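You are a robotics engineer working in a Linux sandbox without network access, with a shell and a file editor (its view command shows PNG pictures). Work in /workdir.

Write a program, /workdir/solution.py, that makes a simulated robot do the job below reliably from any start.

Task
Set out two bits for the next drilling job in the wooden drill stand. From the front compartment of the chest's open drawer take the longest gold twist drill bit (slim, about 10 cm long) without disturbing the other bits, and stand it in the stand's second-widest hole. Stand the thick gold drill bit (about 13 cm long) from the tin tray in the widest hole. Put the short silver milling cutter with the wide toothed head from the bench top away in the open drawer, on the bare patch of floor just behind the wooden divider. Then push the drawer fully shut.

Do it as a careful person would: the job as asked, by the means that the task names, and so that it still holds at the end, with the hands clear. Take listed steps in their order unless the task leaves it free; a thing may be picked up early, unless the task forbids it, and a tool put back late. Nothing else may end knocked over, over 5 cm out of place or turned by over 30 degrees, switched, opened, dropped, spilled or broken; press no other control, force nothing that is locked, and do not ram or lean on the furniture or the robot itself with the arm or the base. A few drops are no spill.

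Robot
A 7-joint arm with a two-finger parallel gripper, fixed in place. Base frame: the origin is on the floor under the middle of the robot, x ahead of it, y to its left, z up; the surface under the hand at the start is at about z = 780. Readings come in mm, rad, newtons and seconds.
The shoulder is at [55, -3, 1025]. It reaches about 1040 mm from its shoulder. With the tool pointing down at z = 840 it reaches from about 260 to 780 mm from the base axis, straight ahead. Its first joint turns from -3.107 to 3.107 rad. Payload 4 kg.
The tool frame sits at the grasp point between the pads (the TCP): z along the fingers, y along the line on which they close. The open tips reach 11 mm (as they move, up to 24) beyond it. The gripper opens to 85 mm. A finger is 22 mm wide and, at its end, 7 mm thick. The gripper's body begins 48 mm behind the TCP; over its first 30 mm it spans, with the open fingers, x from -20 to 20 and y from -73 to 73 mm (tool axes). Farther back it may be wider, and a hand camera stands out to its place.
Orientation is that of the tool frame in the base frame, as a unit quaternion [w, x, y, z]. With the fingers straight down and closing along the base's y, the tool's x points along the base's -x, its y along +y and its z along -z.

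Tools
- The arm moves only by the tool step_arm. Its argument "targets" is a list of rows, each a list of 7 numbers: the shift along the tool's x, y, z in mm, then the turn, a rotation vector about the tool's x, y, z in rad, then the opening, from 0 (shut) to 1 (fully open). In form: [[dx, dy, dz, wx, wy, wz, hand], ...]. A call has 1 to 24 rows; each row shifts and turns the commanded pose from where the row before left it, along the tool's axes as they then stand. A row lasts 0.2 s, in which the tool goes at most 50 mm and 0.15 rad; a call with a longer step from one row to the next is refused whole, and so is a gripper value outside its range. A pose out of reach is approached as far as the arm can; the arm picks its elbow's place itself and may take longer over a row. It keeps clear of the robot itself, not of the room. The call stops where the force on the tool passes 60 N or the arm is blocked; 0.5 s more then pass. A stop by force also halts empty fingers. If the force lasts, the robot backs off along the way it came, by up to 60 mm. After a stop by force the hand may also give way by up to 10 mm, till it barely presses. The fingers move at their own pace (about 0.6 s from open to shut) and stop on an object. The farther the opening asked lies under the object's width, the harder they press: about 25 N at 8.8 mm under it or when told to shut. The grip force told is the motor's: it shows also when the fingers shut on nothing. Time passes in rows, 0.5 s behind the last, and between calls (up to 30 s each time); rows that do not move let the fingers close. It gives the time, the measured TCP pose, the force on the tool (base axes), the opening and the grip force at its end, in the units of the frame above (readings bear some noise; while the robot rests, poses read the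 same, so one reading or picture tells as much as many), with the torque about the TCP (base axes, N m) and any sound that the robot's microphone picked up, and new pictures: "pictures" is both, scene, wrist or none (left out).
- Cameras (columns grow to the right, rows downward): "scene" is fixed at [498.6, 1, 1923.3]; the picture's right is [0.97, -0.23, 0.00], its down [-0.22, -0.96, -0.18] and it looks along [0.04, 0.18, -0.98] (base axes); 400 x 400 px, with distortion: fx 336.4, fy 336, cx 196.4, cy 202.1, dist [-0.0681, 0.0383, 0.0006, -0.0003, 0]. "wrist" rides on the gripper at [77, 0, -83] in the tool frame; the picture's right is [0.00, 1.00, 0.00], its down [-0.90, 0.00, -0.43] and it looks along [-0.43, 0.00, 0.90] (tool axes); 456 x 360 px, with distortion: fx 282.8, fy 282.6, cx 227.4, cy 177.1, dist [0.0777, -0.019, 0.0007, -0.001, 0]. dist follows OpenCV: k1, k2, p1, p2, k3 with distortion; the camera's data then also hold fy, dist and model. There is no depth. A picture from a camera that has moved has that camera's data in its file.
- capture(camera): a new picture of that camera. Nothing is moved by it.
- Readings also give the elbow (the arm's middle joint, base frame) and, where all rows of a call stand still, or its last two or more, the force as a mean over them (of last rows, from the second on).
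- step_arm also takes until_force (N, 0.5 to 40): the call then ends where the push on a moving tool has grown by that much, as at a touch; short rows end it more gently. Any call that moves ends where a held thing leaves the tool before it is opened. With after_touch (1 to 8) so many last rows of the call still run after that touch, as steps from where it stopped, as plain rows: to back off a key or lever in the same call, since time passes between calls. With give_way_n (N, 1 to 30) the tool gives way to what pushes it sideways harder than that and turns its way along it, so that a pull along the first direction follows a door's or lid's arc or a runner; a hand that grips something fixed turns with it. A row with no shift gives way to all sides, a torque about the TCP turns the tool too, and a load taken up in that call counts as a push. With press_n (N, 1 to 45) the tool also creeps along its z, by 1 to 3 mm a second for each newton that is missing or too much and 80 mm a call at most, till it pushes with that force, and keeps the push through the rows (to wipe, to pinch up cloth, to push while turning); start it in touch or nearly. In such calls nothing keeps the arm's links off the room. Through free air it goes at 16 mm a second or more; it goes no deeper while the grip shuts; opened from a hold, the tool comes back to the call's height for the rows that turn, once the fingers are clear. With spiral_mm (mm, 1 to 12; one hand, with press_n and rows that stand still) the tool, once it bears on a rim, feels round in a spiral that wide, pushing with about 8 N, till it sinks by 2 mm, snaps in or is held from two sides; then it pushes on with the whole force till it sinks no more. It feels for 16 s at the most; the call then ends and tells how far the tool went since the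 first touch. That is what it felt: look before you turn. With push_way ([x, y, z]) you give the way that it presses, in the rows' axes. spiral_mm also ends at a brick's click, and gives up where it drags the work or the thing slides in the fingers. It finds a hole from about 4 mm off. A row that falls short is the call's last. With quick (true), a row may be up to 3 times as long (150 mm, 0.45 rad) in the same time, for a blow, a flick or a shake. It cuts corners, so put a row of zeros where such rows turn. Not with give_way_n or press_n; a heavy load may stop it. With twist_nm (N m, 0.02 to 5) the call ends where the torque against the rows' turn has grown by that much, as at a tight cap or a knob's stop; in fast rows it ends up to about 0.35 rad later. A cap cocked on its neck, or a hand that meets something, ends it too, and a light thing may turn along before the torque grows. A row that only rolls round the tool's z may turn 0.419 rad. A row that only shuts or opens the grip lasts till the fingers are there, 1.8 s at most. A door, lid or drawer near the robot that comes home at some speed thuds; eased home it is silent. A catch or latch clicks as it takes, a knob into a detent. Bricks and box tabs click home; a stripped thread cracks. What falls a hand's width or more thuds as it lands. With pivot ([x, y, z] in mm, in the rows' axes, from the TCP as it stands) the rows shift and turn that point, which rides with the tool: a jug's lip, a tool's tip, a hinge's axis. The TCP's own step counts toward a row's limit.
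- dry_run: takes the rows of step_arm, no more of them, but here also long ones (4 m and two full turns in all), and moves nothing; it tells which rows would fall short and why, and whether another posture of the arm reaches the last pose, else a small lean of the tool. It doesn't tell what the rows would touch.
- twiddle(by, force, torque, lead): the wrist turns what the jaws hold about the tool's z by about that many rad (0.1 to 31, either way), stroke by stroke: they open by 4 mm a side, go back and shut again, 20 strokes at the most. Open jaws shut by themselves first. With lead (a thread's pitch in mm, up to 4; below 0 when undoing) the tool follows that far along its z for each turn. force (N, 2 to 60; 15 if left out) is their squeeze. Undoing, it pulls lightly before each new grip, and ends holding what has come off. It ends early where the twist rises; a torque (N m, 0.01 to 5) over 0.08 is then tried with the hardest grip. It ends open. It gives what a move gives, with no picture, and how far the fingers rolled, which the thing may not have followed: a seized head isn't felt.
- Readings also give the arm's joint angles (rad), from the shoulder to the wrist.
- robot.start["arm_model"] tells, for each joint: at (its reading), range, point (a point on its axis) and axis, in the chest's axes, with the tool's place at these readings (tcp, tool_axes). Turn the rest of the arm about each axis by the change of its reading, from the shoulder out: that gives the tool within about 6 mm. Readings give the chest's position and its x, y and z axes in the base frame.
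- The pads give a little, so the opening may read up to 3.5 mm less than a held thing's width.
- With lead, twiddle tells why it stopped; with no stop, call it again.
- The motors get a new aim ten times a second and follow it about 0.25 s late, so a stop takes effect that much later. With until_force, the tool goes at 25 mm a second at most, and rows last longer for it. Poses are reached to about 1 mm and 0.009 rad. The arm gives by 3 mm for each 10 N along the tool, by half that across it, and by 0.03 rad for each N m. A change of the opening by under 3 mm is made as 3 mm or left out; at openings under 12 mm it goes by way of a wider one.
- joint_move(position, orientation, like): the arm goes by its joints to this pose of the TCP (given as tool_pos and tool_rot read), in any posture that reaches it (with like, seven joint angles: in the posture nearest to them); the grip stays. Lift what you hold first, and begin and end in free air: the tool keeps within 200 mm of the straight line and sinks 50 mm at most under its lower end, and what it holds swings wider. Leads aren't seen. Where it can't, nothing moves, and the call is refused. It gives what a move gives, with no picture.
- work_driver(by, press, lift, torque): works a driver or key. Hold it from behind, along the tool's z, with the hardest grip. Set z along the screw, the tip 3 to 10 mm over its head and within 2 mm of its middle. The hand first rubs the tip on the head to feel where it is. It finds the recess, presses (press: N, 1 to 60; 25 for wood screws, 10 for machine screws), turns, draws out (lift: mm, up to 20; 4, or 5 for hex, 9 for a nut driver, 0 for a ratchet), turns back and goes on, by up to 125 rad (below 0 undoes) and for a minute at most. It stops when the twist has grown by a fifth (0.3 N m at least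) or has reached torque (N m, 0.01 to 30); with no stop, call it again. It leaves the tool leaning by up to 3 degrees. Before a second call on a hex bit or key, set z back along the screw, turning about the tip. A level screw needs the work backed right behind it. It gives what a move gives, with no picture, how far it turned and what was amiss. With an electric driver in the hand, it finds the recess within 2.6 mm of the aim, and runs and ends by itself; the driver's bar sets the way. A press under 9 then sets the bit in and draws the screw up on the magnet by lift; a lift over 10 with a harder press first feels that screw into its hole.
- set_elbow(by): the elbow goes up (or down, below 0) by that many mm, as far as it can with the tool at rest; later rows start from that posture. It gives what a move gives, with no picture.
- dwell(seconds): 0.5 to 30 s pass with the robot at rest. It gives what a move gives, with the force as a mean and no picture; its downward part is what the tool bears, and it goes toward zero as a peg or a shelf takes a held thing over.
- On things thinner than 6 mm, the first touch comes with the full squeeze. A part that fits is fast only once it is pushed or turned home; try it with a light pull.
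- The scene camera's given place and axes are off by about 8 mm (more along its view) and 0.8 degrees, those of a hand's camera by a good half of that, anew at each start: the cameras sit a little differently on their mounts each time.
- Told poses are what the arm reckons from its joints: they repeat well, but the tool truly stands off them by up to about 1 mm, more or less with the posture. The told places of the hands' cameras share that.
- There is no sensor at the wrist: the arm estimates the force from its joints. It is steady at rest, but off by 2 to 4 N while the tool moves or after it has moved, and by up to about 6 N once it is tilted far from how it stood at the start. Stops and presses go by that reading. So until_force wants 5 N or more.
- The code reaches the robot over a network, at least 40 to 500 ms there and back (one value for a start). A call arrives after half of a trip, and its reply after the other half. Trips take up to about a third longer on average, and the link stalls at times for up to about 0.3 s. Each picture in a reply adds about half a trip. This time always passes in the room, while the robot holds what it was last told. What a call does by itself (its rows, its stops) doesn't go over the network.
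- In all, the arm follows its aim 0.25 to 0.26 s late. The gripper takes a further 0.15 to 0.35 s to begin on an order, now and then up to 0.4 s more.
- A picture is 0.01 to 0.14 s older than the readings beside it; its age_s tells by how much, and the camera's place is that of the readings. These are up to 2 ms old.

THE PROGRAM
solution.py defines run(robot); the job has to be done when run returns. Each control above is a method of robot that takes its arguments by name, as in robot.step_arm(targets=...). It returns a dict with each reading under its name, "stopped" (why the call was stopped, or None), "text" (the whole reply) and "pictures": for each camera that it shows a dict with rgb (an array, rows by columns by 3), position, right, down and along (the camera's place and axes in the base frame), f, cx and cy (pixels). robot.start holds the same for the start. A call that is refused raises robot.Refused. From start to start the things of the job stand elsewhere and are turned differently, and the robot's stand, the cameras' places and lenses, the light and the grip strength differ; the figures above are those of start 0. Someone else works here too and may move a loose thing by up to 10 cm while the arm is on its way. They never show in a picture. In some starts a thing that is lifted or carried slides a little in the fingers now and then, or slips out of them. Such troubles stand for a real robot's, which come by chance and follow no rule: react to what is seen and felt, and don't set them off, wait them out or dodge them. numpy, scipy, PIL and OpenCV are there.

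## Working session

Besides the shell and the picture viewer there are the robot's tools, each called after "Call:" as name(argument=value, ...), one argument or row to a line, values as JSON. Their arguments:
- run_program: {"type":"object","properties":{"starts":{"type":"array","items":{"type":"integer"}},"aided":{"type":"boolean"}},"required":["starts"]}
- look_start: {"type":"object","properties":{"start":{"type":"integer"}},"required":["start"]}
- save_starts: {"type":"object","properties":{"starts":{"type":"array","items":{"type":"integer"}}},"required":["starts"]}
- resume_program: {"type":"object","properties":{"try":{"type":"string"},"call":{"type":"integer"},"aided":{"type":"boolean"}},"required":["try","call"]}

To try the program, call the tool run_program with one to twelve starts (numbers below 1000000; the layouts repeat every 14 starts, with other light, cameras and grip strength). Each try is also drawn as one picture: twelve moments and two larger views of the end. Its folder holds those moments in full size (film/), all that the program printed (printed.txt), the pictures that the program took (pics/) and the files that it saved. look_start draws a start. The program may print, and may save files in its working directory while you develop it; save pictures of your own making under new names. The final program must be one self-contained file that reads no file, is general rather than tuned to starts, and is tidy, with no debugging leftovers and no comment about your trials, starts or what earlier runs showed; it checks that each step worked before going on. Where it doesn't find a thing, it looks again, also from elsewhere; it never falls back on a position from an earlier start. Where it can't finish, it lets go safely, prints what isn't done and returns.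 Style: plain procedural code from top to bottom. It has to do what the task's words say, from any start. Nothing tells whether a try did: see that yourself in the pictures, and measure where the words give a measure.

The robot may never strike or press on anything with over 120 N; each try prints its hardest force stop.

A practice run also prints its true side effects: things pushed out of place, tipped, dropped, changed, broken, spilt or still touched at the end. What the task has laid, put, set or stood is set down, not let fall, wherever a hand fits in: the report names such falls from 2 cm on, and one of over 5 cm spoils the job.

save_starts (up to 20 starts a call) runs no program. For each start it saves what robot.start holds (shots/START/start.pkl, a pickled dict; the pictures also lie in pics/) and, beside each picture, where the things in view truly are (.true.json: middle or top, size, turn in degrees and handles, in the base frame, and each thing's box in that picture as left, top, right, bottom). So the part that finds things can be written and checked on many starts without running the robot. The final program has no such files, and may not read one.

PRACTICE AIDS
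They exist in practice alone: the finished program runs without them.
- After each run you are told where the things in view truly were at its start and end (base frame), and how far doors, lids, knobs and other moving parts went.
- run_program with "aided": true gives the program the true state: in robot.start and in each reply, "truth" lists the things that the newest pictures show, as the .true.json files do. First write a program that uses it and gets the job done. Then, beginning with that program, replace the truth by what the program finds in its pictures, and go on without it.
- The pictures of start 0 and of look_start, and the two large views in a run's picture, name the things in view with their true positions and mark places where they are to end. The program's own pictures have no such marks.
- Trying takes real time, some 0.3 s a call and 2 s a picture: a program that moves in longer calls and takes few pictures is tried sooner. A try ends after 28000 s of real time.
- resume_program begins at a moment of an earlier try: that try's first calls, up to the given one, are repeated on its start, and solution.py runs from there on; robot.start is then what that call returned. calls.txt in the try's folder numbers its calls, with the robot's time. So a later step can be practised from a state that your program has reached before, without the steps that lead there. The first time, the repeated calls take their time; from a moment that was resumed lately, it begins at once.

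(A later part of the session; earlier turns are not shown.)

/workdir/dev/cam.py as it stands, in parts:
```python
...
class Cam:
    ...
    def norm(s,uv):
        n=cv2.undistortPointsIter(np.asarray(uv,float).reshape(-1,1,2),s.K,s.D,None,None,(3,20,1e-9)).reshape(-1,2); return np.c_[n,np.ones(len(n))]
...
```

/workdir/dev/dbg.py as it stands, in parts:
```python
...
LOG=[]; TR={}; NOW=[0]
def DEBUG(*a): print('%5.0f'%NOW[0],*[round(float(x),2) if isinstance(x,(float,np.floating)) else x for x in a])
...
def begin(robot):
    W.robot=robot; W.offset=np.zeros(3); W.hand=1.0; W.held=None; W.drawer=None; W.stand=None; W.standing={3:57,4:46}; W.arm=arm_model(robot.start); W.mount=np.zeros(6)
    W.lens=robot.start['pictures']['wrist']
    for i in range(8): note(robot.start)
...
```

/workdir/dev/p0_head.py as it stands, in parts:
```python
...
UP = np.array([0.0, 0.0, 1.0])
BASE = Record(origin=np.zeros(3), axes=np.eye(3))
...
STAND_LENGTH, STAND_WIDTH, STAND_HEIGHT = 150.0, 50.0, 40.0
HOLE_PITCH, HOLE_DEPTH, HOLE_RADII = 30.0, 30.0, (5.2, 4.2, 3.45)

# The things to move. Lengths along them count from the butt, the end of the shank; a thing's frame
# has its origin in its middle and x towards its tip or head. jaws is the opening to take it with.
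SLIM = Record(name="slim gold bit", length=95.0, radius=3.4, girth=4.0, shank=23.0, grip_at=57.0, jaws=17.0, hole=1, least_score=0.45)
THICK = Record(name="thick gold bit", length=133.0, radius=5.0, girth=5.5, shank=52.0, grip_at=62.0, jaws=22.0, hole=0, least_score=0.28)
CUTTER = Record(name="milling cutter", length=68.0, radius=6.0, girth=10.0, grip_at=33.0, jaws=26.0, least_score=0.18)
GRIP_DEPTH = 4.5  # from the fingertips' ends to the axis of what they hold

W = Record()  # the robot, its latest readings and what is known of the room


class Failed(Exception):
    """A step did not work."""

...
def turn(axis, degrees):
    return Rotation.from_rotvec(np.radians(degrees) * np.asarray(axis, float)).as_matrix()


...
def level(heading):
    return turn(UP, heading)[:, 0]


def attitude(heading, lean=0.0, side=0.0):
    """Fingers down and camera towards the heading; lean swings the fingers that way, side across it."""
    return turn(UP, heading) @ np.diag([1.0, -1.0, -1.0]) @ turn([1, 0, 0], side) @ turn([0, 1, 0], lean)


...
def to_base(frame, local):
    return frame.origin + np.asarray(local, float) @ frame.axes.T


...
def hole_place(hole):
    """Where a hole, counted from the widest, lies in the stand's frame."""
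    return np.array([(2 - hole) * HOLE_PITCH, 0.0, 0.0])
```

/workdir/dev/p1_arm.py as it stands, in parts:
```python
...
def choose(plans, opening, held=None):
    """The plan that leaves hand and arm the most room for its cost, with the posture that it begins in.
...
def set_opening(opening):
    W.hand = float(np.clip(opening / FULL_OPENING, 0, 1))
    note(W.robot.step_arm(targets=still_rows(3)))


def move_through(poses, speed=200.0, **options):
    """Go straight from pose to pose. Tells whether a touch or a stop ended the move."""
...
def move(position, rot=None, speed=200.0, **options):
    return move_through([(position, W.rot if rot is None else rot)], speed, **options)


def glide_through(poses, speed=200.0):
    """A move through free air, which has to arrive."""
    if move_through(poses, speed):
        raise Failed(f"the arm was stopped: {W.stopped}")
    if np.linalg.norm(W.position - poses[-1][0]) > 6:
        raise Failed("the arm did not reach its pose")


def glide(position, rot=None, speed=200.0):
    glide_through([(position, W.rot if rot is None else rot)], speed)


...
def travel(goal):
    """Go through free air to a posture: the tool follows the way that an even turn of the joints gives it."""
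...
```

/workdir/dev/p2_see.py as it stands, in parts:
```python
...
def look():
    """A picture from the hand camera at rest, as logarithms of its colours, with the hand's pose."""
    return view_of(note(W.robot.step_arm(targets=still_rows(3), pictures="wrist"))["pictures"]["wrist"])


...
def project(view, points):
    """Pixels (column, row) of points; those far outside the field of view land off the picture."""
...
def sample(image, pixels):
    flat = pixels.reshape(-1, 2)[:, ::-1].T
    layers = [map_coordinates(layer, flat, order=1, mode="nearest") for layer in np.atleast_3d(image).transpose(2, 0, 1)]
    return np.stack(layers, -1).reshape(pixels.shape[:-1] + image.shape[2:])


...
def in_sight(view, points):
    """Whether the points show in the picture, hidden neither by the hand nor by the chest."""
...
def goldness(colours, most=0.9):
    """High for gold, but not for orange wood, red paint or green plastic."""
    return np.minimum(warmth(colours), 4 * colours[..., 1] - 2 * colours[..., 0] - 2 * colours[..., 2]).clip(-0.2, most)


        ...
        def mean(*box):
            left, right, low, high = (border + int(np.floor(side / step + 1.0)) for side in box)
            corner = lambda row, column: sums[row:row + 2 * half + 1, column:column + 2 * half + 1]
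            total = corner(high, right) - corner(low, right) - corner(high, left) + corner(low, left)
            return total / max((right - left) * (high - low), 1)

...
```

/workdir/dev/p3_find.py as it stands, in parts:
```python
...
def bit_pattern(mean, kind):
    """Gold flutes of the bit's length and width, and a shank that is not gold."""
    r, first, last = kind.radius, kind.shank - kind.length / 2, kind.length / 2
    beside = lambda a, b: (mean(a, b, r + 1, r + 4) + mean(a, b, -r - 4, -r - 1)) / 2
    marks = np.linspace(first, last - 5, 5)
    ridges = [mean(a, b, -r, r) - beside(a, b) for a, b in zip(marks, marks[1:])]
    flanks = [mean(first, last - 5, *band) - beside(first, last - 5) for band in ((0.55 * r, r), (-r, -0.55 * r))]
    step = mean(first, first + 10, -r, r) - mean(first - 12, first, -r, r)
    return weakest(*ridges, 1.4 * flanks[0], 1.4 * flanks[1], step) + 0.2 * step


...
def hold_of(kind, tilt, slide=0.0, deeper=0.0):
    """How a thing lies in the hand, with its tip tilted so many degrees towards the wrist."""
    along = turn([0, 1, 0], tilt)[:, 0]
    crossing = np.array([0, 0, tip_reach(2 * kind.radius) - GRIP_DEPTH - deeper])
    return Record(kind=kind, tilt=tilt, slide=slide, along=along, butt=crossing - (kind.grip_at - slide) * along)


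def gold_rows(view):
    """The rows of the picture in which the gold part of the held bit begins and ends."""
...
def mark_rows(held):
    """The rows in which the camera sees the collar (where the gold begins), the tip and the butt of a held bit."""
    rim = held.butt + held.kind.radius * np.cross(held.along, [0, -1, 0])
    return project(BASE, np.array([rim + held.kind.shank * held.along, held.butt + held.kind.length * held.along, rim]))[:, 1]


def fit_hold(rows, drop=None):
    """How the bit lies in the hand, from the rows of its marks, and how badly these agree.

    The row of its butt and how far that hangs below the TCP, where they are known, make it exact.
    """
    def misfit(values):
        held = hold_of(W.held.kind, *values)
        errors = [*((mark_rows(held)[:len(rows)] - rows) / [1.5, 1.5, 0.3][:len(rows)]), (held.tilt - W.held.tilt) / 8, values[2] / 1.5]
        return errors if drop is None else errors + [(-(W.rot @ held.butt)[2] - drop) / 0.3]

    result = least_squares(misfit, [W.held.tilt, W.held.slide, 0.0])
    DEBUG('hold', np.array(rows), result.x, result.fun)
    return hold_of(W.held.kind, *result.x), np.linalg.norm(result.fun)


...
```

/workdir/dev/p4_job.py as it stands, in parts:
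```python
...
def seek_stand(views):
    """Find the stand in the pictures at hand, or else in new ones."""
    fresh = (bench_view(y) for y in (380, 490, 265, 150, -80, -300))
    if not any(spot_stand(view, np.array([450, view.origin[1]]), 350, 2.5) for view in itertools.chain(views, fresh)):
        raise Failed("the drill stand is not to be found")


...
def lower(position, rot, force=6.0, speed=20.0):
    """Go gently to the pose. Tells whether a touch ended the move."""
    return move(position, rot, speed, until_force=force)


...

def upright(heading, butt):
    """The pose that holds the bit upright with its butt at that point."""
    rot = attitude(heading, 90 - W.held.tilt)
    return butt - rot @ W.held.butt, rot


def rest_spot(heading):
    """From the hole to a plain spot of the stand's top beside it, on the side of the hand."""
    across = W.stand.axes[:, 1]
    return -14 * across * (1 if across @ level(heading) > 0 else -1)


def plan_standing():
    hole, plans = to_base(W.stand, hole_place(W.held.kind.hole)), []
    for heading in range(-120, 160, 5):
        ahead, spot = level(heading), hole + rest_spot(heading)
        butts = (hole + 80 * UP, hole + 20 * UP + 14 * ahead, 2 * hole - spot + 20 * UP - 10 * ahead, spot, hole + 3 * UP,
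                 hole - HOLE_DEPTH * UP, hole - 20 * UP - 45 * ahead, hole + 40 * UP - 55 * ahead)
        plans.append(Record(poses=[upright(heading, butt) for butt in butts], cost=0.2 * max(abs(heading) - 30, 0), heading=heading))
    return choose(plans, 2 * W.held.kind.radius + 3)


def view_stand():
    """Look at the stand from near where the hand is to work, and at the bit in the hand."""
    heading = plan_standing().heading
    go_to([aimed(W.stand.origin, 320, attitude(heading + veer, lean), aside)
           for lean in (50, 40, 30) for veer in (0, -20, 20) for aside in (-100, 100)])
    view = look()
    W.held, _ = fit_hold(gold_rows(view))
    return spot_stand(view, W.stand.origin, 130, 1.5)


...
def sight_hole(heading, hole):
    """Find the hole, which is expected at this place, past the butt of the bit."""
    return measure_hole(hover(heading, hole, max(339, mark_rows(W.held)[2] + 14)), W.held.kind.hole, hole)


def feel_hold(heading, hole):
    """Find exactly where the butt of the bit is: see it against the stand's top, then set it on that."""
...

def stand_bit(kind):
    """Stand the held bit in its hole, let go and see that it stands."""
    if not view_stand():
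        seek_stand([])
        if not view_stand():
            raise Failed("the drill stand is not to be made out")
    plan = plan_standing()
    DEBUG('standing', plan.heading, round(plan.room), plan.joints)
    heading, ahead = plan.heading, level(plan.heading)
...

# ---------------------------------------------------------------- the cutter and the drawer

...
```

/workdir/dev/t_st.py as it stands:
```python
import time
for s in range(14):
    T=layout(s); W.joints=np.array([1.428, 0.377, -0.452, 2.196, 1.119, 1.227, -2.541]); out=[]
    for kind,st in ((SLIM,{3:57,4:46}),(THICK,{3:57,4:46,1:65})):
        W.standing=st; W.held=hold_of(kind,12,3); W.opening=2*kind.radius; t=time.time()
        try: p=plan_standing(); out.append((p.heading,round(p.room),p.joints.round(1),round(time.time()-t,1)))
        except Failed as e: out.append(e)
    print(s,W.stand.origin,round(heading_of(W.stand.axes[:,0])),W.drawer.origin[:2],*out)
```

View /workdir/dev/tmp.png

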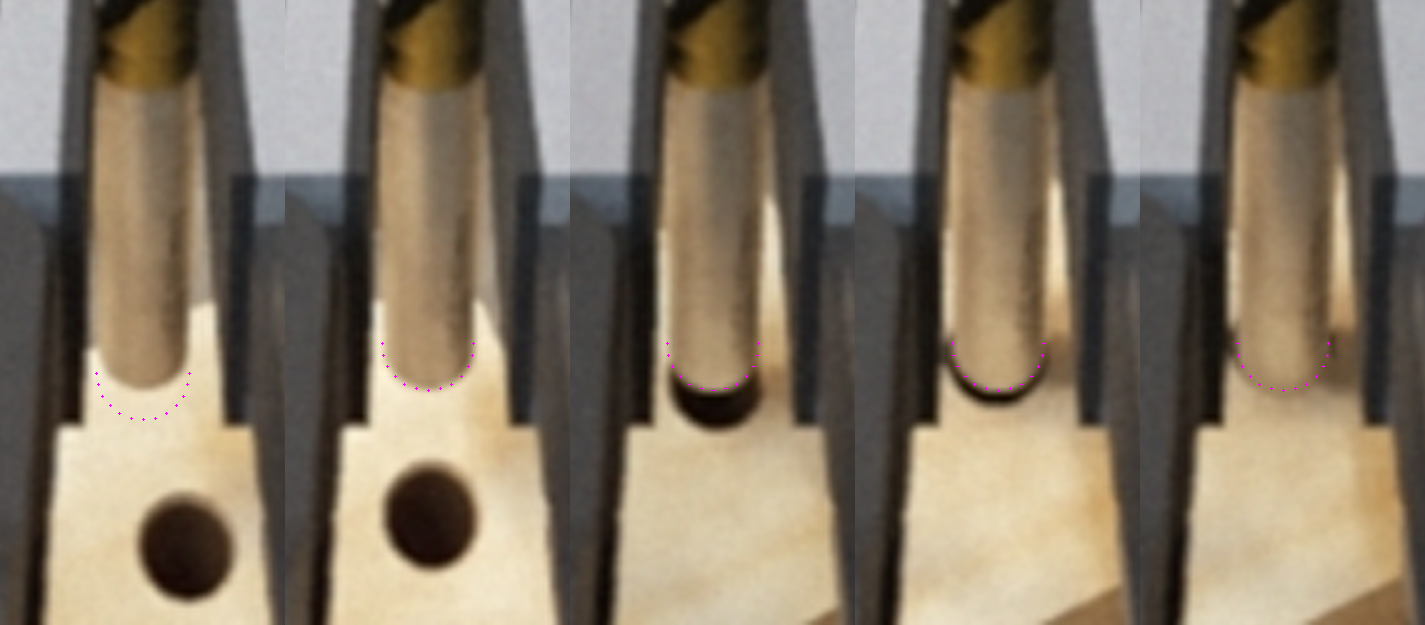

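```bash
cd /workdir/dev; tail -3 ../runs/016_start0/calls.txt
cat > x1.py <<'E'
def _run(robot):
    begin(robot); W.hand=0.0; W.mount=np.array([-3.16,-2.07,3.36,0.02,0,-0.03]); look()
    W.held=hold_of(THICK,13.89,4.56,1.4); heading=-10; ahead=level(heading); left=level(heading+90)
    butt=lambda: W.position+W.rot@W.held.butt
    b=W.held.butt; W.held=hold_of(THICK,11,4.56,1.4); W.held.butt=b
    hole=np.array([410.,385.2,820])
    glide(W.position+10*UP)
    def settle(p):
        for i in range(3):
            glide(*upright(heading,p),40); look(); LOG.pop()
            if np.linalg.norm((butt()-p)[:2])<0.25: break
    def leaned(b,pitch,roll):
        rot=turn(ahead,roll)@turn(left,pitch)@upright(heading,b)[1]
        return b-rot@W.held.butt,rot
    for off in ((0,0),(0.6,0),(-0.6,0),(0.3,0.7),(0.3,-0.7),(1.3,0),(-1.2,0),(0.3,1.4),(0.3,-1.4),(2,0),(-2,0)):
        hole=sight_hole(heading,hole); rows=gold_rows(look()); LOG.pop()
        p=hole+off[0]*ahead+off[1]*left
        settle(p+3*UP); e=butt()-hole
        res=[]
        t=lower(*upright(heading,p-5*UP),6,10); res.append(round(820-butt()[2],1))
        if t:
            t=lower(*upright(heading,p-5*UP),5,10); res.append(round(820-butt()[2],1))
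        if t:
            c=butt()-0.7*UP
            move_through([leaned(c,4*np.cos(a),4*np.sin(a)) for a in np.radians(np.arange(0,361,45))]+[leaned(c,0,0)],40)
            res.append(round(820-butt()[2],1)); res.append(W.force)
            t=lower(*upright(heading,p-5*UP),6,10); res.append(round(820-butt()[2],1))
        DEBUG('TRIAL',off,round(e@ahead,2),round(e@left,2),res,'IN' if not t else 'out',rows[0])
        glide(W.position+14*UP,speed=40)
E
./build.sh p0_head.py p1_arm.py p2_see.py p3_find.py p4_job.py dbg.py x1.py
```

```text
120 199.2 s step_arm
121 200.5 s step_arm
122 201.7 s step_arm
1327 ../solution.py
```

Call:
resume_program(
  try="016_start0",
  call=120,
  aided=true,
)

```text
start 0: the program ran to its end; ended at 365 s after 139 calls; force stops 0; side effects: dull drill is still touched; picture: runs/017_start0/film.png
truly, at the start (base frame, mm): 6.8 mm twist drill bit middle [556.0, 261.0, 1015.0], turned -42.0 degrees; 8 mm hole of the drill stand top [402.0, 415.0, 790.0], turned -77.0 degrees; used 10 mm twist drill bit middle [584.0, -112.0, 789.0], turned -84.0 degrees; 10 mm hole of the drill stand top [408.0, 385.0, 790.0], turned -77.0 degrees; T-slot mill middle [337.0, 145.0, 788.0], turned -55.0 degrees; drill drawer back compartment top [672.0, 172.0, 1005.0], turned -90.0 degrees; drill drawer middle [639.0, 200.0, 1051.0], slid to 232.0 (shut 0.0, open 285.0); thread tap middle [556.0, 96.0, 1010.0], turned -4.0 degrees; spotting drill middle [548.0, 126.0, 1009.0], turned 4.0 degrees; end mill middle [562.0, 115.0, 1007.0], turned 8.0 degrees; spotting drill middle [567.0, 137.0, 1009.0], turned -1.0 degrees; stub drill bit middle [560.0, 162.0, 1013.0], turned 7.0 degrees; thread tap middle [593.0, 105.0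, 1007.0], turned 9.0 degrees; transfer punch middle [571.0, 151.0, 1006.0], turned -171.0 degrees; thread tap middle [592.0, 115.0, 1007.0], turned 9.0 degrees; centre drill middle [599.0, 100.0, 1007.0], turned 5.0 degrees
truly, at the end (base frame, mm): 6.8 mm twist drill bit middle [403.0, 415.0, 837.0], turned -20.0 degrees; used 10 mm twist drill bit middle [406.0, 386.0, 900.0], turned 10.0 degrees; 10 mm hole of the drill stand top [407.0, 386.0, 790.0], turned -78.0 degrees; T-slot mill middle [337.0, 145.0, 788.0], turned -55.0 degrees; drill drawer back compartment top [672.0, 172.0, 1005.0], turned -90.0 degrees; drill drawer middle [639.0, 200.0, 1051.0], slid to 232.0 (shut 0.0, open 285.0); 5 mm twist drill bit middle [388.0, 474.0, 833.0], turned -135.0 degrees; drill stand middle [395.0, 445.0, 800.0], turned -78.0 degrees; 3.5 mm twist drill bit middle [566.0, 311.0, 1007.0], turned 1.0 degrees; 4.5 mm twist drill bit middle [568.0, 316.0, 1007.0], turned 1.0 degrees; 5 mm twist drill bit middle [567.0, 307.0, 1007.0], turned 1.0 degrees; 3.5 mm twist drill bit middle [566.0, 295.0, 1007.0], turned 4.0 degrees; 5.5 mm twist drill bit middle [569.0, 300.0, 1008.0], turned 4.0 degrees; 4 mm twist drill bit middle [572.0, 290.0, 1007.0], turned 7.0 degrees; 5.5 mm twist drill bit middle [568.0, 284.0, 1008.0], turned 9.0 degrees; 5.5 mm twist drill bit middle [570.0, 278.0, 1008.0], turned 9.0 degrees
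truly, parts that move: drill drawer slides from 0 (shut) to 285 (open) mm: 232 at the start, 232 to 232 on the way, 232 at the end; left eye shield turns from 0 (shut) to 95 (open) degrees: -0 at the start, -0 to -0 on the way, -0 at the end; left tool rest slides from 0 (shut) to 14 (open) mm: 0 at the start, 0 to 0 on the way, 0 at the end; left tool rest knob turns from 0 (shut) to 90 (open) degrees: 0 at the start, 0 to 0 on the way, 0 at the end
  364 STOP stopped in row 3: the force on the tool changed by as much as was asked; the commanded pose now lies on the row's line, as far along as the tool got
  364 TRIAL (-2, 0) -1.17 -0.26 [np.float64(1.0), np.float64(0.9), np.float64(0.9), array([ 3.5, -2.1,  4.7]), np.float64(0.9)] out 251.5
```

```bash
cd /workdir; grep -v "STOP.*asked" runs/017_start0/debug.txt | sed 's/np.float64//g;s/array//g' | cut -c1-200
```

```text
  203 hole [0.37 0.04] 5.29 1.0
  217 TRIAL (0, 0) -0.01 0.28 [(0.4), (0.5), (0.8), ([ 3.7, -1. ,  0.9]), (5.3)] IN 252.5
  220 hole [-0.74 -0.12] 5.33 1.0
  230 TRIAL (0.6, 0) 0.87 -0.21 [(0.3), (5.7)] IN 252.5
  233 hole [0.33 0.41] 5.3 1.0
  247 TRIAL (-0.6, 0) 0.06 0.2 [(0.4), (0.6), (0.5), ([ 5.4, -1.5,  4.1]), (0.3)] out 252.5
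  250 hole [-0.03 -0.16] 5.3 1.0
  258 TRIAL (0.3, 0.7) 0.43 0.52 [(0.5), (4.6)] IN 252.5
  261 hole [-0.94  0.97] 5.29 1.0
  275 TRIAL (0.3, -0.7) -0.09 -0.82 [(0.3), (0.4), (0.4), ([ 4.2, -0.4,  3.1]), (0.5)] out 252.5
  278 hole [ 0.2 -0.3] 5.31 1.0
  286 TRIAL (1.3, 0) 2.03 0.06 [(4.8)] IN 252.5
  289 hole [-0.04  0.16] 5.32 1.0
  300 TRIAL (-1.2, 0) -1.21 -0.13 [(0.4), (0.4), (0.5), ([ 3. , -4.7,  4.2]), (0.5)] out 252.5
  302 hole [-0.03 -0.08] 5.29 1.0
  312 TRIAL (0.3, 1.4) 0.42 1.42 [(0.4), (0.4), (0.4), ([ 3.2, -1.5,  4.9]), (0.5)] out 251.5
  315 hole [-0.09  0.1 ] 5.29 1.0
  329 TRIAL (0.3, -1.4) -0.06 -1.21 [(0.6), (0.5), (0.6), ([ 3.3, -3.4,  4.7]), (0.7)] out 251.5
  332 hole [ 0.06 -0.26] 5.3 1.0
  346 TRIAL (2, 0) 2.27 -0.29 [(0.5), (0.5), (0.6), ([ 2.7, -0.8,  3.5]), (0.6)] out 251.5
  349 hole [-0.18  0.05] 5.31 1.0
  364 TRIAL (-2, 0) -1.17 -0.26 [(1.0), (0.9), (0.9), ([ 3.5, -2.1,  4.7]), (0.9)] out 251.5
```

```bash
cd /workdir/dev; cat > x1.py <<'E'
def _run(robot):
    begin(robot); W.hand=0.0; W.mount=np.array([-3.16,-2.07,3.36,0.02,0,-0.03]); look()
    W.held=hold_of(THICK,13.89,4.56,1.4); heading=-10; ahead=level(heading); left=level(heading+90)
    butt=lambda: W.position+W.rot@W.held.butt
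    b=W.held.butt; hole=np.array([410.,385.2,820])
    glide(W.position+10*UP)
    for tilt in (10,12,8,14,6,17):
        W.held=hold_of(THICK,tilt,4.56,1.4); W.held.butt=b
        hole=sight_hole(heading,hole); rows=gold_rows(look()); LOG.pop()
        p=hole+1.0*ahead
        for h in (8,3): glide(*upright(heading,p+h*UP),40); look(); LOG.pop()
        e=butt()-hole; res=[]
        for f in (7,5,5):
            t=lower(*upright(heading,p-36*UP),f,15); res+=[round(820-butt()[2],1),W.force]
            if 820-butt()[2]>28: break
        look(); t=TR['used 10 mm twist drill bit']
        DEBUG('TRIAL',tilt,round(e@ahead,2),round(e@left,2),res,rows[0],t['centre'],t['tilt'],TR['drill stand'])
        glide(*upright(heading,p+10*UP),20); look(); DEBUG('   ',TR['drill stand']['centre'],W.force)
E
./build.sh p0_head.py p1_arm.py p2_see.py p3_find.py p4_job.py dbg.py x1.py
```

```text
1316 ../solution.py
```

Call:
resume_program(
  try="016_start0",
  call=120,
  aided=true,
)

```text
start 0: the program ran to its end; ended at 287 s after 80 calls; force stops 0; side effects: dull drill is still touched; picture: runs/018_start0/film.png
truly, at the start (base frame, mm): 6.8 mm twist drill bit middle [556.0, 261.0, 1015.0], turned -42.0 degrees; 8 mm hole of the drill stand top [402.0, 415.0, 790.0], turned -77.0 degrees; used 10 mm twist drill bit middle [584.0, -112.0, 789.0], turned -84.0 degrees; 10 mm hole of the drill stand top [408.0, 385.0, 790.0], turned -77.0 degrees; T-slot mill middle [337.0, 145.0, 788.0], turned -55.0 degrees; drill drawer back compartment top [672.0, 172.0, 1005.0], turned -90.0 degrees; drill drawer middle [639.0, 200.0, 1051.0], slid to 232.0 (shut 0.0, open 285.0); thread tap middle [556.0, 96.0, 1010.0], turned -4.0 degrees; spotting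 drill middle [548.0, 126.0, 1009.0], turned 4.0 degrees; end mill middle [562.0, 115.0, 1007.0], turned 8.0 degrees; spotting drill middle [567.0, 137.0, 1009.0], turned -1.0 degrees; stub drill bit middle [560.0, 162.0, 1013.0], turned 7.0 degrees; thread tap middle [593.0, 105.0, 1007.0], turned 9.0 degrees; transfer punch middle [571.0, 151.0, 1006.0], turned -171.0 degrees; thread tap middle [592.0, 115.0, 1007.0], turned 9.0 degrees; centre drill middle [599.0, 100.0, 1007.0], turned 5.0 degrees
truly, at the end (base frame, mm): 6.8 mm twist drill bit middle [404.0, 415.0, 837.0], turned -14.0 degrees; used 10 mm twist drill bit middle [417.0, 384.0, 896.0], turned -11.0 degrees; 10 mm hole of the drill stand top [409.0, 386.0, 790.0], turned -77.0 degrees; T-slot mill middle [337.0, 145.0, 788.0], turned -55.0 degrees; drill drawer back compartment top [672.0, 172.0, 1005.0], turned -90.0 degrees; drill drawer middle [639.0, 200.0, 1051.0], slid to 232.0 (shut 0.0, open 285.0); 5 mm twist drill bit middle [389.0, 473.0, 833.0], turned -134.0 degrees; drill stand middle [395.0, 444.0, 800.0], turned -77.0 degrees; 3.5 mm twist drill bit middle [566.0, 311.0, 1007.0], turned 1.0 degrees; 4.5 mm twist drill bit middle [568.0, 316.0, 1007.0], turned 1.0 degrees; 5 mm twist drill bit middle [567.0, 307.0, 1007.0], turned 1.0 degrees; 3.5 mm twist drill bit middle [566.0, 295.0, 1007.0], turned 4.0 degrees; 5.5 mm twist drill bit middle [569.0, 300.0, 1008.0], turned 4.0 degrees; 4 mm twist drill bit middle [572.0, 290.0, 1007.0], turned 7.0 degrees; 5.5 mm twist drill bit middle [568.0, 284.0, 1008.0], turned 9.0 degrees; 5.5 mm twist drill bit middle [570.0, 278.0, 1008.0], turned 9.0 degrees
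truly, parts that move: drill drawer slides from 0 (shut) to 285 (open) mm: 232 at the start, 232 to 232 on the way, 232 at the end
4(1.5), array([ 2.2, -0.7,  0.7]), np.float64(1.5), array([ 2.6, -0.5,  0.4])] 253.5 [418.0, 384.0, 885.0] 78 {'name': 'drill stand', 'centre': [395.0, 444.0, 800.0], 'size': [150.0, 50.0, 40.0], 'yaw': -77.0, 'tilt': 0, 'foot_top_z': [780.0, 820.0]}
  287     [395.0, 444.0, 800.0] [ 2.9 -0.8 -2.5]
```

```bash
cd /workdir; grep -v "STOP.*asked" runs/018_start0/debug.txt | sed 's/np.float64//g;s/array//g' | cut -c1-280
```

```text
  203 hole [ 0.53 -0.06] 5.31 1.0
  213 TRIAL 10 0.22 -0.04 [(0.1), ([ 4.1, -0.9,  2.6]), (0.1), ([ 3.8, -1.1,  2.1]), (0.1), ([ 4. , -0.7,  2.3])] 252.5 [408.0, 385.0, 886.0] 89 {'name': 'drill stand', 'centre': [395.0, 444.0, 800.0], 'size': [150.0, 50.0, 40.0], 'yaw': -77.0, 'tilt': 0, 'foot_top_z': [780.0, 82
  215     [395.0, 444.0, 800.0] [ 3.1 -1.8 -1.8]
  217 hole [-0.26  0.04] 5.27 1.0
  227 TRIAL 12 1.42 -0.48 [(0.1), ([ 3. , -1.6,  1.9]), (0.2), ([ 3.3, -1.5,  1.8]), (0.2), ([ 3.5, -1.7,  1.7])] 252.5 [411.0, 385.0, 886.0] 86 {'name': 'drill stand', 'centre': [395.0, 444.0, 800.0], 'size': [150.0, 50.0, 40.0], 'yaw': -77.0, 'tilt': 0, 'foot_top_z': [780.0, 82
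  230     [395.0, 444.0, 800.0] [ 2.8 -2.2 -2.8]
  232 hole [-0.03 -0.04] 5.28 1.0
  242 TRIAL 8 0.96 -0.8 [(0.4), ([ 2.5, -1.2,  1.3]), (0.3), ([ 2.3, -1.6,  1.4]), (0.3), ([ 2.5, -0.9,  1.4])] 252.5 [406.0, 386.0, 887.0] 90 {'name': 'drill stand', 'centre': [395.0, 444.0, 800.0], 'size': [150.0, 50.0, 40.0], 'yaw': -77.0, 'tilt': 0, 'foot_top_z': [780.0, 820.
  244     [395.0, 444.0, 800.0] [ 3.2 -0.5 -1.9]
  246 hole [0.05 0.26] 5.26 1.0
  256 TRIAL 14 1.12 0.15 [(0.7), ([ 2.2, -0.2,  1. ]), (0.8), ([ 2.5, -0.4,  1.1]), (0.8), ([ 2.7, -0.5,  1.4])] 252.5 [413.0, 385.0, 886.0] 83 {'name': 'drill stand', 'centre': [395.0, 444.0, 800.0], 'size': [150.0, 50.0, 40.0], 'yaw': -77.0, 'tilt': 0, 'foot_top_z': [780.0, 820
  258     [395.0, 444.0, 800.0] [ 2.1 -1.2  0.4]
  260 hole [0.12 0.07] 5.32 1.0
  270 TRIAL 6 1.24 -0.79 [(0.1), ([ 3.6, -0.9,  1.8]), (0.2), ([ 3.7, -0.5,  1.6]), (0.2), ([ 4.2, -0.4,  1.7])] 253.5 [405.0, 386.0, 887.0] 91 {'name': 'drill stand', 'centre': [395.0, 444.0, 800.0], 'size': [150.0, 50.0, 40.0], 'yaw': -77.0, 'tilt': 0, 'foot_top_z': [780.0, 820
  272     [395.0, 444.0, 800.0] [ 3.5 -0.5 -1.3]
  275 hole [ 0.03 -0.2 ] 5.29 1.0
  285 TRIAL 17 0.69 -0.12 [(1.4), ([ 1.9, -1.1,  0.4]), (1.5), ([ 2.2, -0.7,  0.7]), (1.5), ([ 2.6, -0.5,  0.4])] 253.5 [418.0, 384.0, 885.0] 78 {'name': 'drill stand', 'centre': [395.0, 444.0, 800.0], 'size': [150.0, 50.0, 40.0], 'yaw': -77.0, 'tilt': 0, 'foot_top_z': [780.0, 82
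  287     [395.0, 444.0, 800.0] [ 2.9 -0.8 -2.5]
```

```bash
cd /workdir/dev; cat > x1.py <<'E'
def _run(robot):
    begin(robot); W.hand=0.0; W.mount=np.array([-3.16,-2.07,3.36,0.02,0,-0.03]); look()
    W.held=hold_of(THICK,13.89,4.56,1.4); heading=-10; ahead=level(heading); left=level(heading+90)
    butt=lambda: W.position+W.rot@W.held.butt
    b=W.held.butt; hole=np.array([410.,385.2,820])
    W.held=hold_of(THICK,10,4.56,1.4); W.held.butt=b
    glide(W.position+10*UP)
    def leaned(b,d,a):
        rot=turn(np.cross(UP,d),a)@upright(heading,b)[1]
        return b-rot@W.held.butt,rot
    for dn,d,al,off in (('R',-left,15,(0,0)),('R',-left,15,(1,0)),('R',-left,15,(-1,0)),('R',-left,15,(0,1)),('R',-left,15,(0,-1)),('A',ahead,15,(0,0)),('A',ahead,15,(1,0.7)),('A',ahead,15,(-1,-0.7)),('B',-ahead,13,(0,0)),('R',-left,15,(1.8,0)),('R',-left,15,(-1.8,0))):
        hole=sight_hole(heading,hole); rows=gold_rows(look()); LOG.pop()
        p=hole+(0.7+off[0])*ahead+off[1]*left-2.3*d
        for h in (9,4): glide(*leaned(p+h*UP,d,al),40)
        t=lower(*leaned(p-2*UP,d,al),5,10); look(); c=butt(); e=c-hole; res=[t,round(-e[2],1)]
        t=move_through([leaned(c+3*d+0.2*UP,d,al),leaned(c+3.7*d-1.3*UP,d,al),leaned(c+4.2*d-2.5*UP,d,al/2),leaned(c+4.5*d-4.5*UP,d,0)],10,until_force=10)
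        look(); res+=[t,round(820-butt()[2],1)]
        if 820-butt()[2]>2.5:
            t=lower(W.position-32*UP,W.rot,7,15); res+=[round(820-butt()[2],1),W.force]
        look(); t=TR['used 10 mm twist drill bit']
        DEBUG('TRIAL',dn,off,round(e@ahead,2),round(e@left,2),res,rows[0],t['tilt'],TR['drill stand']['centre'],TR['drill stand']['tilt'])
        c=butt(); c[2]=830; glide(*upright(heading,c),20); hole=np.r_[c[:2],820]
E
./build.sh p0_head.py p1_arm.py p2_see.py p3_find.py p4_job.py dbg.py x1.py
```

```text
1320 ../solution.py
```

Call:
resume_program(
  try="016_start0",
  call=120,
  aided=true,
)

```text
start 0: the program ran to its end; ended at 323 s after 87 calls; force stops 0; side effects: drill stand was pushed out of place; dull drill is still touched; picture: runs/019_start0/film.png
truly, at the start (base frame, mm): 6.8 mm twist drill bit middle [556.0, 261.0, 1015.0], turned -42.0 degrees; 8 mm hole of the drill stand top [402.0, 415.0, 790.0], turned -77.0 degrees; used 10 mm twist drill bit middle [584.0, -112.0, 789.0], turned -84.0 degrees; 10 mm hole of the drill stand top [408.0, 385.0, 790.0], turned -77.0 degrees; T-slot mill middle [337.0, 145.0, 788.0], turned -55.0 degrees; drill drawer back compartment top [672.0, 172.0, 1005.0], turned -90.0 degrees; drill drawer middle [639.0, 200.0, 1051.0], slid to 232.0 (shut 0.0, open 285.0); thread tap middle [556.0, 96.0, 1010.0], turned -4.0 degrees; spotting drill middle [548.0, 126.0, 1009.0], turned 4.0 degrees; end mill middle [562.0, 115.0, 1007.0], turned 8.0 degrees; spotting drill middle [567.0, 137.0, 1009.0], turned -1.0 degrees; stub drill bit middle [560.0, 162.0, 1013.0], turned 7.0 degrees; thread tap middle [593.0, 105.0, 1007.0], turned 9.0 degrees; transfer punch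 middle [571.0, 151.0, 1006.0], turned -171.0 degrees; thread tap middle [592.0, 115.0, 1007.0], turned 9.0 degrees; centre drill middle [599.0, 100.0, 1007.0], turned 5.0 degrees
truly, at the end (base frame, mm): 6.8 mm twist drill bit middle [414.0, 403.0, 867.0], turned 2.0 degrees; used 10 mm twist drill bit middle [421.0, 374.0, 907.0], turned -9.0 degrees; 10 mm hole of the drill stand top [416.0, 373.0, 820.0], turned -78.0 degrees; T-slot mill middle [337.0, 145.0, 788.0], turned -55.0 degrees; drill drawer back compartment top [672.0, 172.0, 1005.0], turned -90.0 degrees; drill drawer middle [639.0, 200.0, 1051.0], slid to 232.0 (shut 0.0, open 285.0); drill stand middle [404.0, 432.0, 829.0], turned -78.0 degrees; 5 mm twist drill bit middle [400.0, 463.0, 861.0], turned 39.0 degrees; 3.5 mm twist drill bit middle [566.0, 311.0, 1007.0], turned 1.0 degrees; 4.5 mm twist drill bit middle [568.0, 316.0, 1007.0], turned 1.0 degrees; 5 mm twist drill bit middle [567.0, 307.0, 1007.0], turned 1.0 degrees; 3.5 mm twist drill bit middle [566.0, 295.0, 1007.0], turned 4.0 degrees; 5.5 mm twist drill bit middle [569.0, 300.0, 1008.0], turned 4.0 degrees; 5.5 mm twist drill bit middle [568.0, 284.0, 1008.0], turned 9.0 degrees; 4 mm twist drill bit middle [572.0, 290.0, 1007.0], turned 7.0 degrees; 5.5 mm twist drill bit middle [570.0, 278.0, 1008.0], turned 9.0 degrees
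truly, parts that move: drill drawer slides from 0 (shut) to 285 (open) mm: 232 at the start, 232 to 232 on the way, 232 at the end
    raise Failed("the hole is not where it was expected")
<run_path>.Failed: the hole is not where it was expected
```

```bash
cd /workdir; grep -v "STOP.*asked" runs/019_start0/debug.txt | sed 's/np.float64//g;s/array//g' | cut -c1-180
```

```text
  203 hole [ 0.53 -0.06] 5.31 1.0
  217 TRIAL R (0, 0) 0.36 2.16 [False, (0.0), False, (6.2), (30.2), ([ 2. , -3.7,  1.6])] 252.5 90 [396.0, 442.0, 800.0] 0
  221 hole [-1.48  0.16] 5.29 1.0
  235 TRIAL R (1, 0) 2.03 2.36 [True, (-0.3), False, (3.8), (30.2), ([ 2.9, -1.9,  2.6])] 252.5 89 [396.0, 440.0, 800.0] 0
  240 hole [-1.26  0.3 ] 5.3 1.0
  251 TRIAL R (-1, 0) -1.63 2.84 [True, (-0.7), False, (0.4)] 252.5 90 [396.0, 440.0, 800.0] 0
  254 hole [1.22 0.45] 5.26 1.0
  268 TRIAL R (0, 1) 1.01 3.13 [True, (0.1), False, (4.8), (30.4), ([ 4.2, -1.6,  1.7])] 252.5 89 [396.0, 438.0, 800.0] 0
  272 hole [-0.61  0.43] 5.28 1.0
  286 TRIAL R (0, -1) 0.78 1.55 [False, (0.5), False, (6.9), (30.5), ([ 3.1, -2.4,  1.6])] 252.5 89 [396.0, 435.0, 800.0] 0
  291 hole [-0.66 -0.  ] 5.3 1.0
  303 TRIAL A (0, 0) -0.99 -0.22 [False, (1.0), False, (6.5), (12.8), ([ 2.8, -1.7, -1.4])] 252.5 88 [396.0, 434.0, 800.0] 0
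  307 hole [-1.73  0.42] 5.29 1.0
  319 TRIAL A (1, 0.7) -1.3 0.31 [False, (1.1), False, (6.8), (10.1), ([ 1.9, -2.8,  0. ])] 252.5 87 [397.0, 435.0, 800.0] 0
  323 hole [-0.19  1.22] 3.9 0.04
Traceback (most recent call last):
  File "solution.py", line 1294, in run
    try: _run(robot)
         ~~~~^^^^^^^
  File "solution.py", line 1310, in _run
    hole=sight_hole(heading,hole); rows=gold_rows(look()); LOG.pop()
  File "solution.py", line 1157, in sight_hole
    return measure_hole(hover(heading, hole, max(339, mark_rows(W.held)[2] + 14)), W.held.kind.hole, hole)
  File "solution.py", line 869, in measure_hole
    raise Failed("the hole is not where it was expected")
<run_path>.Failed: the hole is not where it was expected
```

```bash
cd /workdir/dev
python3 - <<'E'
s=open('p0_head.py').read()
old=s[s.index("# The things to move."):s.index("W = Record()")]
new='''# The things to move. Lengths along them count from the butt, the end of the shank; a thing's frame
# has its origin in its middle and x towards its tip or head. A bit is gold from its collar to its point.
# The fingers come with an opening of jaws and reach down to depth below its axis.
SLIM = Record(name="slim gold bit", length=95.0, radius=3.4, girth=4.0, collar=23.0, point=95.0,
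              grip_at=55.0, jaws=17.0, depth=4.5, hole=1, least_score=0.45)
THICK = Record(name="thick gold bit", length=133.0, radius=5.0, girth=5.5, collar=52.0, point=131.0,
               grip_at=60.0, jaws=22.0, depth=3.2, hole=0, least_score=0.28)
CUTTER = Record(name="milling cutter", length=68.0, radius=6.0, girth=10.0,
                grip_at=33.0, jaws=26.0, depth=5.0, least_score=0.18)
BUTT_ROUNDING = 1.0  # by so much the outline of a butt falls short of the shank's radius

'''
s=s.replace(old,new).replace("HOLE_RADII = 30.0, 30.0, (5.2, 4.2, 3.45)","HOLE_RADII = 30.0, 30.0, (5.25, 4.25, 3.45)")
open('p0_head.py','w').write(s)
s=open('p3_find.py').read()
s=s.replace("kind.shank","kind.collar").replace("GRIP_DEPTH","kind.depth")
old=s[s.index("    rim = held.butt + held.kind.radius"):s.index("def fit_hold")]
new='''    kind, facing = held.kind, np.cross(held.along, [0, -1, 0])
    marks = ((kind.collar, kind.radius), (kind.point, 0.0), (0.0, kind.radius - BUTT_ROUNDING))
    return project(BASE, np.array([held.butt + up * held.along + out * facing for up, out in marks]))[:, 1]


'''
s=s.replace(old,new)
s=s.replace('''        errors = [*((mark_rows(held)[:len(rows)] - rows) / [1.5, 1.5, 0.3][:len(rows)]), (held.tilt - W.held.tilt) / 8, values[2] / 1.5]
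''','''        turned = (held.tilt - W.held.tilt) / 2
        errors = [*((mark_rows(held)[:len(rows)] - rows) / [1.5, 2.0, 0.3][:len(rows)]), turned / np.hypot(1, turned / 1.5), values[2] / 1.5]
''')
s+='''

def stands(view, kind, hole):
    """Whether the picture shows the gold of the bit upright over the hole."""
    heights = np.linspace(max(kind.collar - HOLE_DEPTH, 0) + 8, kind.length - HOLE_DEPTH - 6, 20)
    points = hole + heights[:, None, None] * UP + np.arange(-3, 3.1)[:, None] * view.axes[:, 1]
    gold = goldness(view.colours)
    seen = in_sight(view, points[:, 3])
    golden = sample(gold, project(view, points)).max(1) > np.median(gold) + 0.4
    DEBUG('stands', seen.sum(), golden[seen].mean())
    return seen.sum() >= 5 and golden[seen].mean() > 0.75
'''
open('p3_find.py','w').write(s)
s=open('p4_job.py').read()
s=s.replace("GRIP_DEPTH","thing.kind.depth")
old=s[s.index("def upright(heading, butt):"):s.index("def rest_spot")]
new='''def upright(heading, butt, lean=0.0):
    """The pose that holds the bit upright with its butt at that point, or leans it so many degrees to the left."""
    rot = turn(level(heading), -lean) @ attitude(heading, 90 - W.held.tilt)
    return butt - rot @ W.held.butt, rot


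def butt_now():
    return W.position + W.rot @ W.held.butt


'''
s=s.replace(old,new)
old=s[s.index("def plan_standing():"):s.index("def view_stand():")]
new='''def plan_standing():
    """From where the hand comes to the hole, and to which side it leans the bit to set it in."""
    hole, plans = to_base(W.stand, hole_place(W.held.kind.hole)), []
    for heading, lean in itertools.product(range(-120, 160, 5), (-ENTRY_LEAN, ENTRY_LEAN)):
        ahead, spot = level(heading), hole + rest_spot(heading)
        before = (hole + 80 * UP, hole + 20 * UP + 14 * ahead, 2 * hole - spot + 20 * UP - 10 * ahead, spot, hole + 15 * UP)
        after = (hole, hole - HOLE_DEPTH * UP, hole - 20 * UP - 45 * ahead, hole + 40 * UP - 55 * ahead)
        poses = [upright(heading, butt) for butt in before] + [upright(heading, hole, lean)] + [upright(heading, butt) for butt in after]
        plans.append(Record(poses=poses, cost=0.2 * max(abs(heading) - 30, 0), heading=heading, lean=lean))
    return choose(plans, 2 * W.held.kind.radius + 3)


'''
s=s.replace(old,new)
old=s[s.index("def stand_bit(kind):"):s.index("# ---------------------------------------------------------------- the cutter and")]
new='''def enter_hole(heading, lean, hole):
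    """Dip the edge of the leaning bit's butt into the hole, hook the rim and straighten it. Tells whether it is in."""
    kind, way = W.held.kind, np.sign(lean) * level(heading + 90)
    start = hole - 0.46 * kind.radius * way
    for _ in range(4):  # the joints stick a little: come down again till the butt is on its line
        glide_through([upright(heading, start + height * UP, lean) for height in (10, 4)], 30)
        if np.linalg.norm((butt_now() - start)[:2]) < 0.5:
            break
    DEBUG('over', _, butt_now() - start)
    lower(W.position - 6 * UP, W.rot, 5, 10)
    start, play = butt_now(), HOLE_RADII[kind.hole] - kind.radius
    steps = ((2.7, 0.2, lean), (3.4, -1.3, lean), (3.9, -2.5, lean / 2), (4.2, -4.5, 0))
    move_through([upright(heading, start + (on + play) * way + up * UP, slant) for on, up, slant in steps], 10, until_force=10)
    DEBUG('entered', start - hole, butt_now() - hole, W.stopped)
    return butt_now()[2] < hole[2] - 2.5


def sink(heading, top):
    """Lower the bit to the bottom of its hole, rocking it where it binds. Gives how deep it is."""
    rocked = 0.0
    for rock in (0.0, 2.5, -2.5, 5.0, -5.0, 0.0):
        pivot = butt_now() + (top - butt_now()[2]) / 2 * UP
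        swing = turn(level(heading + 90), rock - rocked)
        if rock != rocked:
            move(pivot + swing @ (W.position - pivot), swing @ W.rot)
        rocked = rock
        lower(W.position - (butt_now()[2] - top + HOLE_DEPTH + 4) * UP, W.rot, 7, 15)
        DEBUG('depth', rock, top - butt_now()[2], W.force)
        if top - butt_now()[2] > HOLE_DEPTH - 3:
            break
    return top - butt_now()[2]


def stand_bit(kind):
    """Stand the held bit in its hole, let go and see that it stands."""
    if not view_stand():
        seek_stand([])
        if not view_stand():
            raise Failed("the drill stand is not to be made out")
    plan = plan_standing()
    DEBUG('standing', plan.heading, plan.lean, round(plan.room), plan.joints)
    heading, ahead = plan.heading, level(plan.heading)
    travel(plan.joints)
    W.way_out = plan.poses[:2]
    hole = sight_hole(heading, to_base(W.stand, hole_place(kind.hole)))
    feel_hold(heading, hole)
    for shift in (0.0, 1.2, -1.2):
        hole = sight_hole(heading, hole)
        if enter_hole(heading, plan.lean, hole + shift * ahead):
            break
        glide(W.position + 12 * UP, speed=30)
    else:
        raise Failed("the bit does not find its hole")
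    sink(heading, hole[2])
    look()
    hole = np.r_[butt_now()[:2], hole[2]]
    set_opening(2 * kind.radius + 5.5)
    W.held, W.standing[kind.hole] = None, kind.length - HOLE_DEPTH
    here, rot = W.position, W.rot
    glide(here - 45 * ahead + 10 * UP, rot, 60)
    view = look()
    glide_through([(here - 55 * ahead + 70 * UP, rot), (here - 55 * ahead + 110 * UP, rot)], 120)
    W.way_out = []
    if not stands(view, kind, hole):
        raise Failed("the bit does not stand in its hole")


'''
s=s.replace(old,new)
open('p4_job.py','w').write(s)
s=open('p0_head.py').read()
s=s.replace("(5.25, 4.25, 3.45)\n","(5.25, 4.25, 3.45)\nENTRY_LEAN = 15.0  # degrees by which a bit leans while its butt finds the hole\n")
open('p0_head.py','w').write(s)
E
grep -n "GRIP_DEPTH\|\.shank" p?_*.py; sed -i 's/(p.heading,round(p.room)/(p.heading,p.lean,round(p.room)/' t_st.py; ./o.sh t_st.py | sed 's/array//g' | cut -c1-200;  ./build.sh p0_head.py p1_arm.py p2_see.py p3_find.py p4_job.py dbg.py
```

```text
0 [395.25 444.23 820.  ] -77 [475. 200.] (-10, -15.0, 14, ([ 1.5,  0.9,  0. ,  1.8, -1.8, -1.4,  0.5]), 0.9) (-10, -15.0, 2, ([ 1.5,  0.8,  0. ,  1.9, -1.8, -1.4,  0.4]), 5.2)
1 [361.95 501.04 820.  ] 53 [475. 250.] (-15, 15.0, 14, ([ 1.6,  1.1,  0. ,  1.2,  1.3,  1.6, -2.3]), 1.8) (-20, 15.0, 4, ([ 1.5,  1.2,  0. ,  0.9,  1.2,  1.7, -2.2]), 1.9)
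2 [373.47 458.36 820.  ] 128 [475. 200.] (-20, 15.0, 14, ([ 1.6,  1. ,  0. ,  1.3,  1.2,  1.7, -2.4]), 1.1) (5, 15.0, 9, ([ 1.7,  0.9,  0. ,  1.7,  1.5,  1.4, -2.6]), 1.4)
3 [380. 500. 820.] -90 [475. 250.] (-15, 15.0, 14, ([ 1.6,  1. ,  0. ,  1.5,  1.3,  1.6, -2.5]), 0.6) (-5, -15.0, 7, ([ 1.6,  0.9,  0. ,  1.8, -1.8, -1.4,  0.5]), 4.7)
4 [380.78 459.34 820.  ] 173 [475. 200.] (-20, 15.0, 14, ([ 1.6,  1. ,  0. ,  1.4,  1.2,  1.7, -2.4]), 0.9) (-5, 15.0, 12, ([ 1.7,  0.9,  0. ,  1.7,  1.3,  1.5, -2.6]), 1.0)
5 [396.23 508.25 820.  ] 167 [475. 250.] (5, 15.0, 14, ([ 1.6,  0.9,  0. ,  1.7,  1.5,  1.4, -2.6]), 1.0) (-15, -15.0, 12, ([ 1.6,  1.1,  0. ,  1.2,  1.2,  1.7, -2.3]), 0.4)
6 [389.45 412.28 820.  ] 169 [475. 150.] (-25, 15.0, 14, ([ 1.6,  1. ,  0. ,  1.5,  1.1,  1.7, -2.5]), 1.6) (-10, 15.0, 12, ([ 1.7,  0.9,  0. ,  1.7,  1.2,  1.5, -2.6]), 0.9)
7 [368. 380. 820.] -90 [475. 150.] (-15, -15.0, 14, ([ 1.6,  0.8,  0. ,  1.9, -1.9, -1.5,  0.4]), 1.4) the arm has no room there
8 [443.98 399.   820.  ] -150 [525. 150.] (-30, 15.0, 13, ([ 1.4,  1. ,  0. ,  1.5,  1.1,  1.6, -2.5]), 1.0) (-20, 15.0, 8, ([ 1.5,  0.9,  0. ,  1.7,  1.2,  1.5, -2.6]), 4.3)
9 [389.23 499.31 820.  ] 73 [475. 250.] (-15, -15.0, 14, ([ 1.5,  1.1,  0. ,  1.2,  1.3,  1.6, -2.3]), 1.4) (-20, 15.0, 9, ([ 1.5,  1.2,  0. ,  0.9,  1.2,  1.7, -2.1]), 1.7)
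10 [380. 350. 820.] -90 [475. 100.] (-25, -15.0, 14, ([ 1.5,  0.9,  0. ,  1.8, -2. , -1.5,  0.4]), 1.0) the arm has no room there
11 [430. 400. 820.] -90 [525. 150.] (-20, 15.0, 13, ([ 1.4,  0.9,  0. ,  1.7,  1.3,  1.5, -2.6]), 1.2) (-25, -15.0, 1, ([ 1.4,  0.9,  0. ,  1.7, -1.9, -1.5,  0.5]), 7.7)
12 [445.79 415.46 820.  ] 80 [525. 150.] (-30, -15.0, 14, ([ 1.4,  1.1,  0. ,  1.2,  1.2,  1.7, -2.3]), 0.4) (-25, 15.0, 10, ([ 1.4,  1.1,  0. ,  1.1,  1.2,  1.6, -2.3]), 0.8)
13 [420.38 488.27 820.  ] 63 [525. 250.] (-25, -15.0, 14, ([ 1.4,  1.2,  0. ,  0.9,  1.2,  1.7, -2.2]), 1.1) (-25, 15.0, 7, ([ 1.4,  1.2,  0. ,  0.8,  1.3,  1.7, -2.1]), 1.0)
1353 ../solution.py
```

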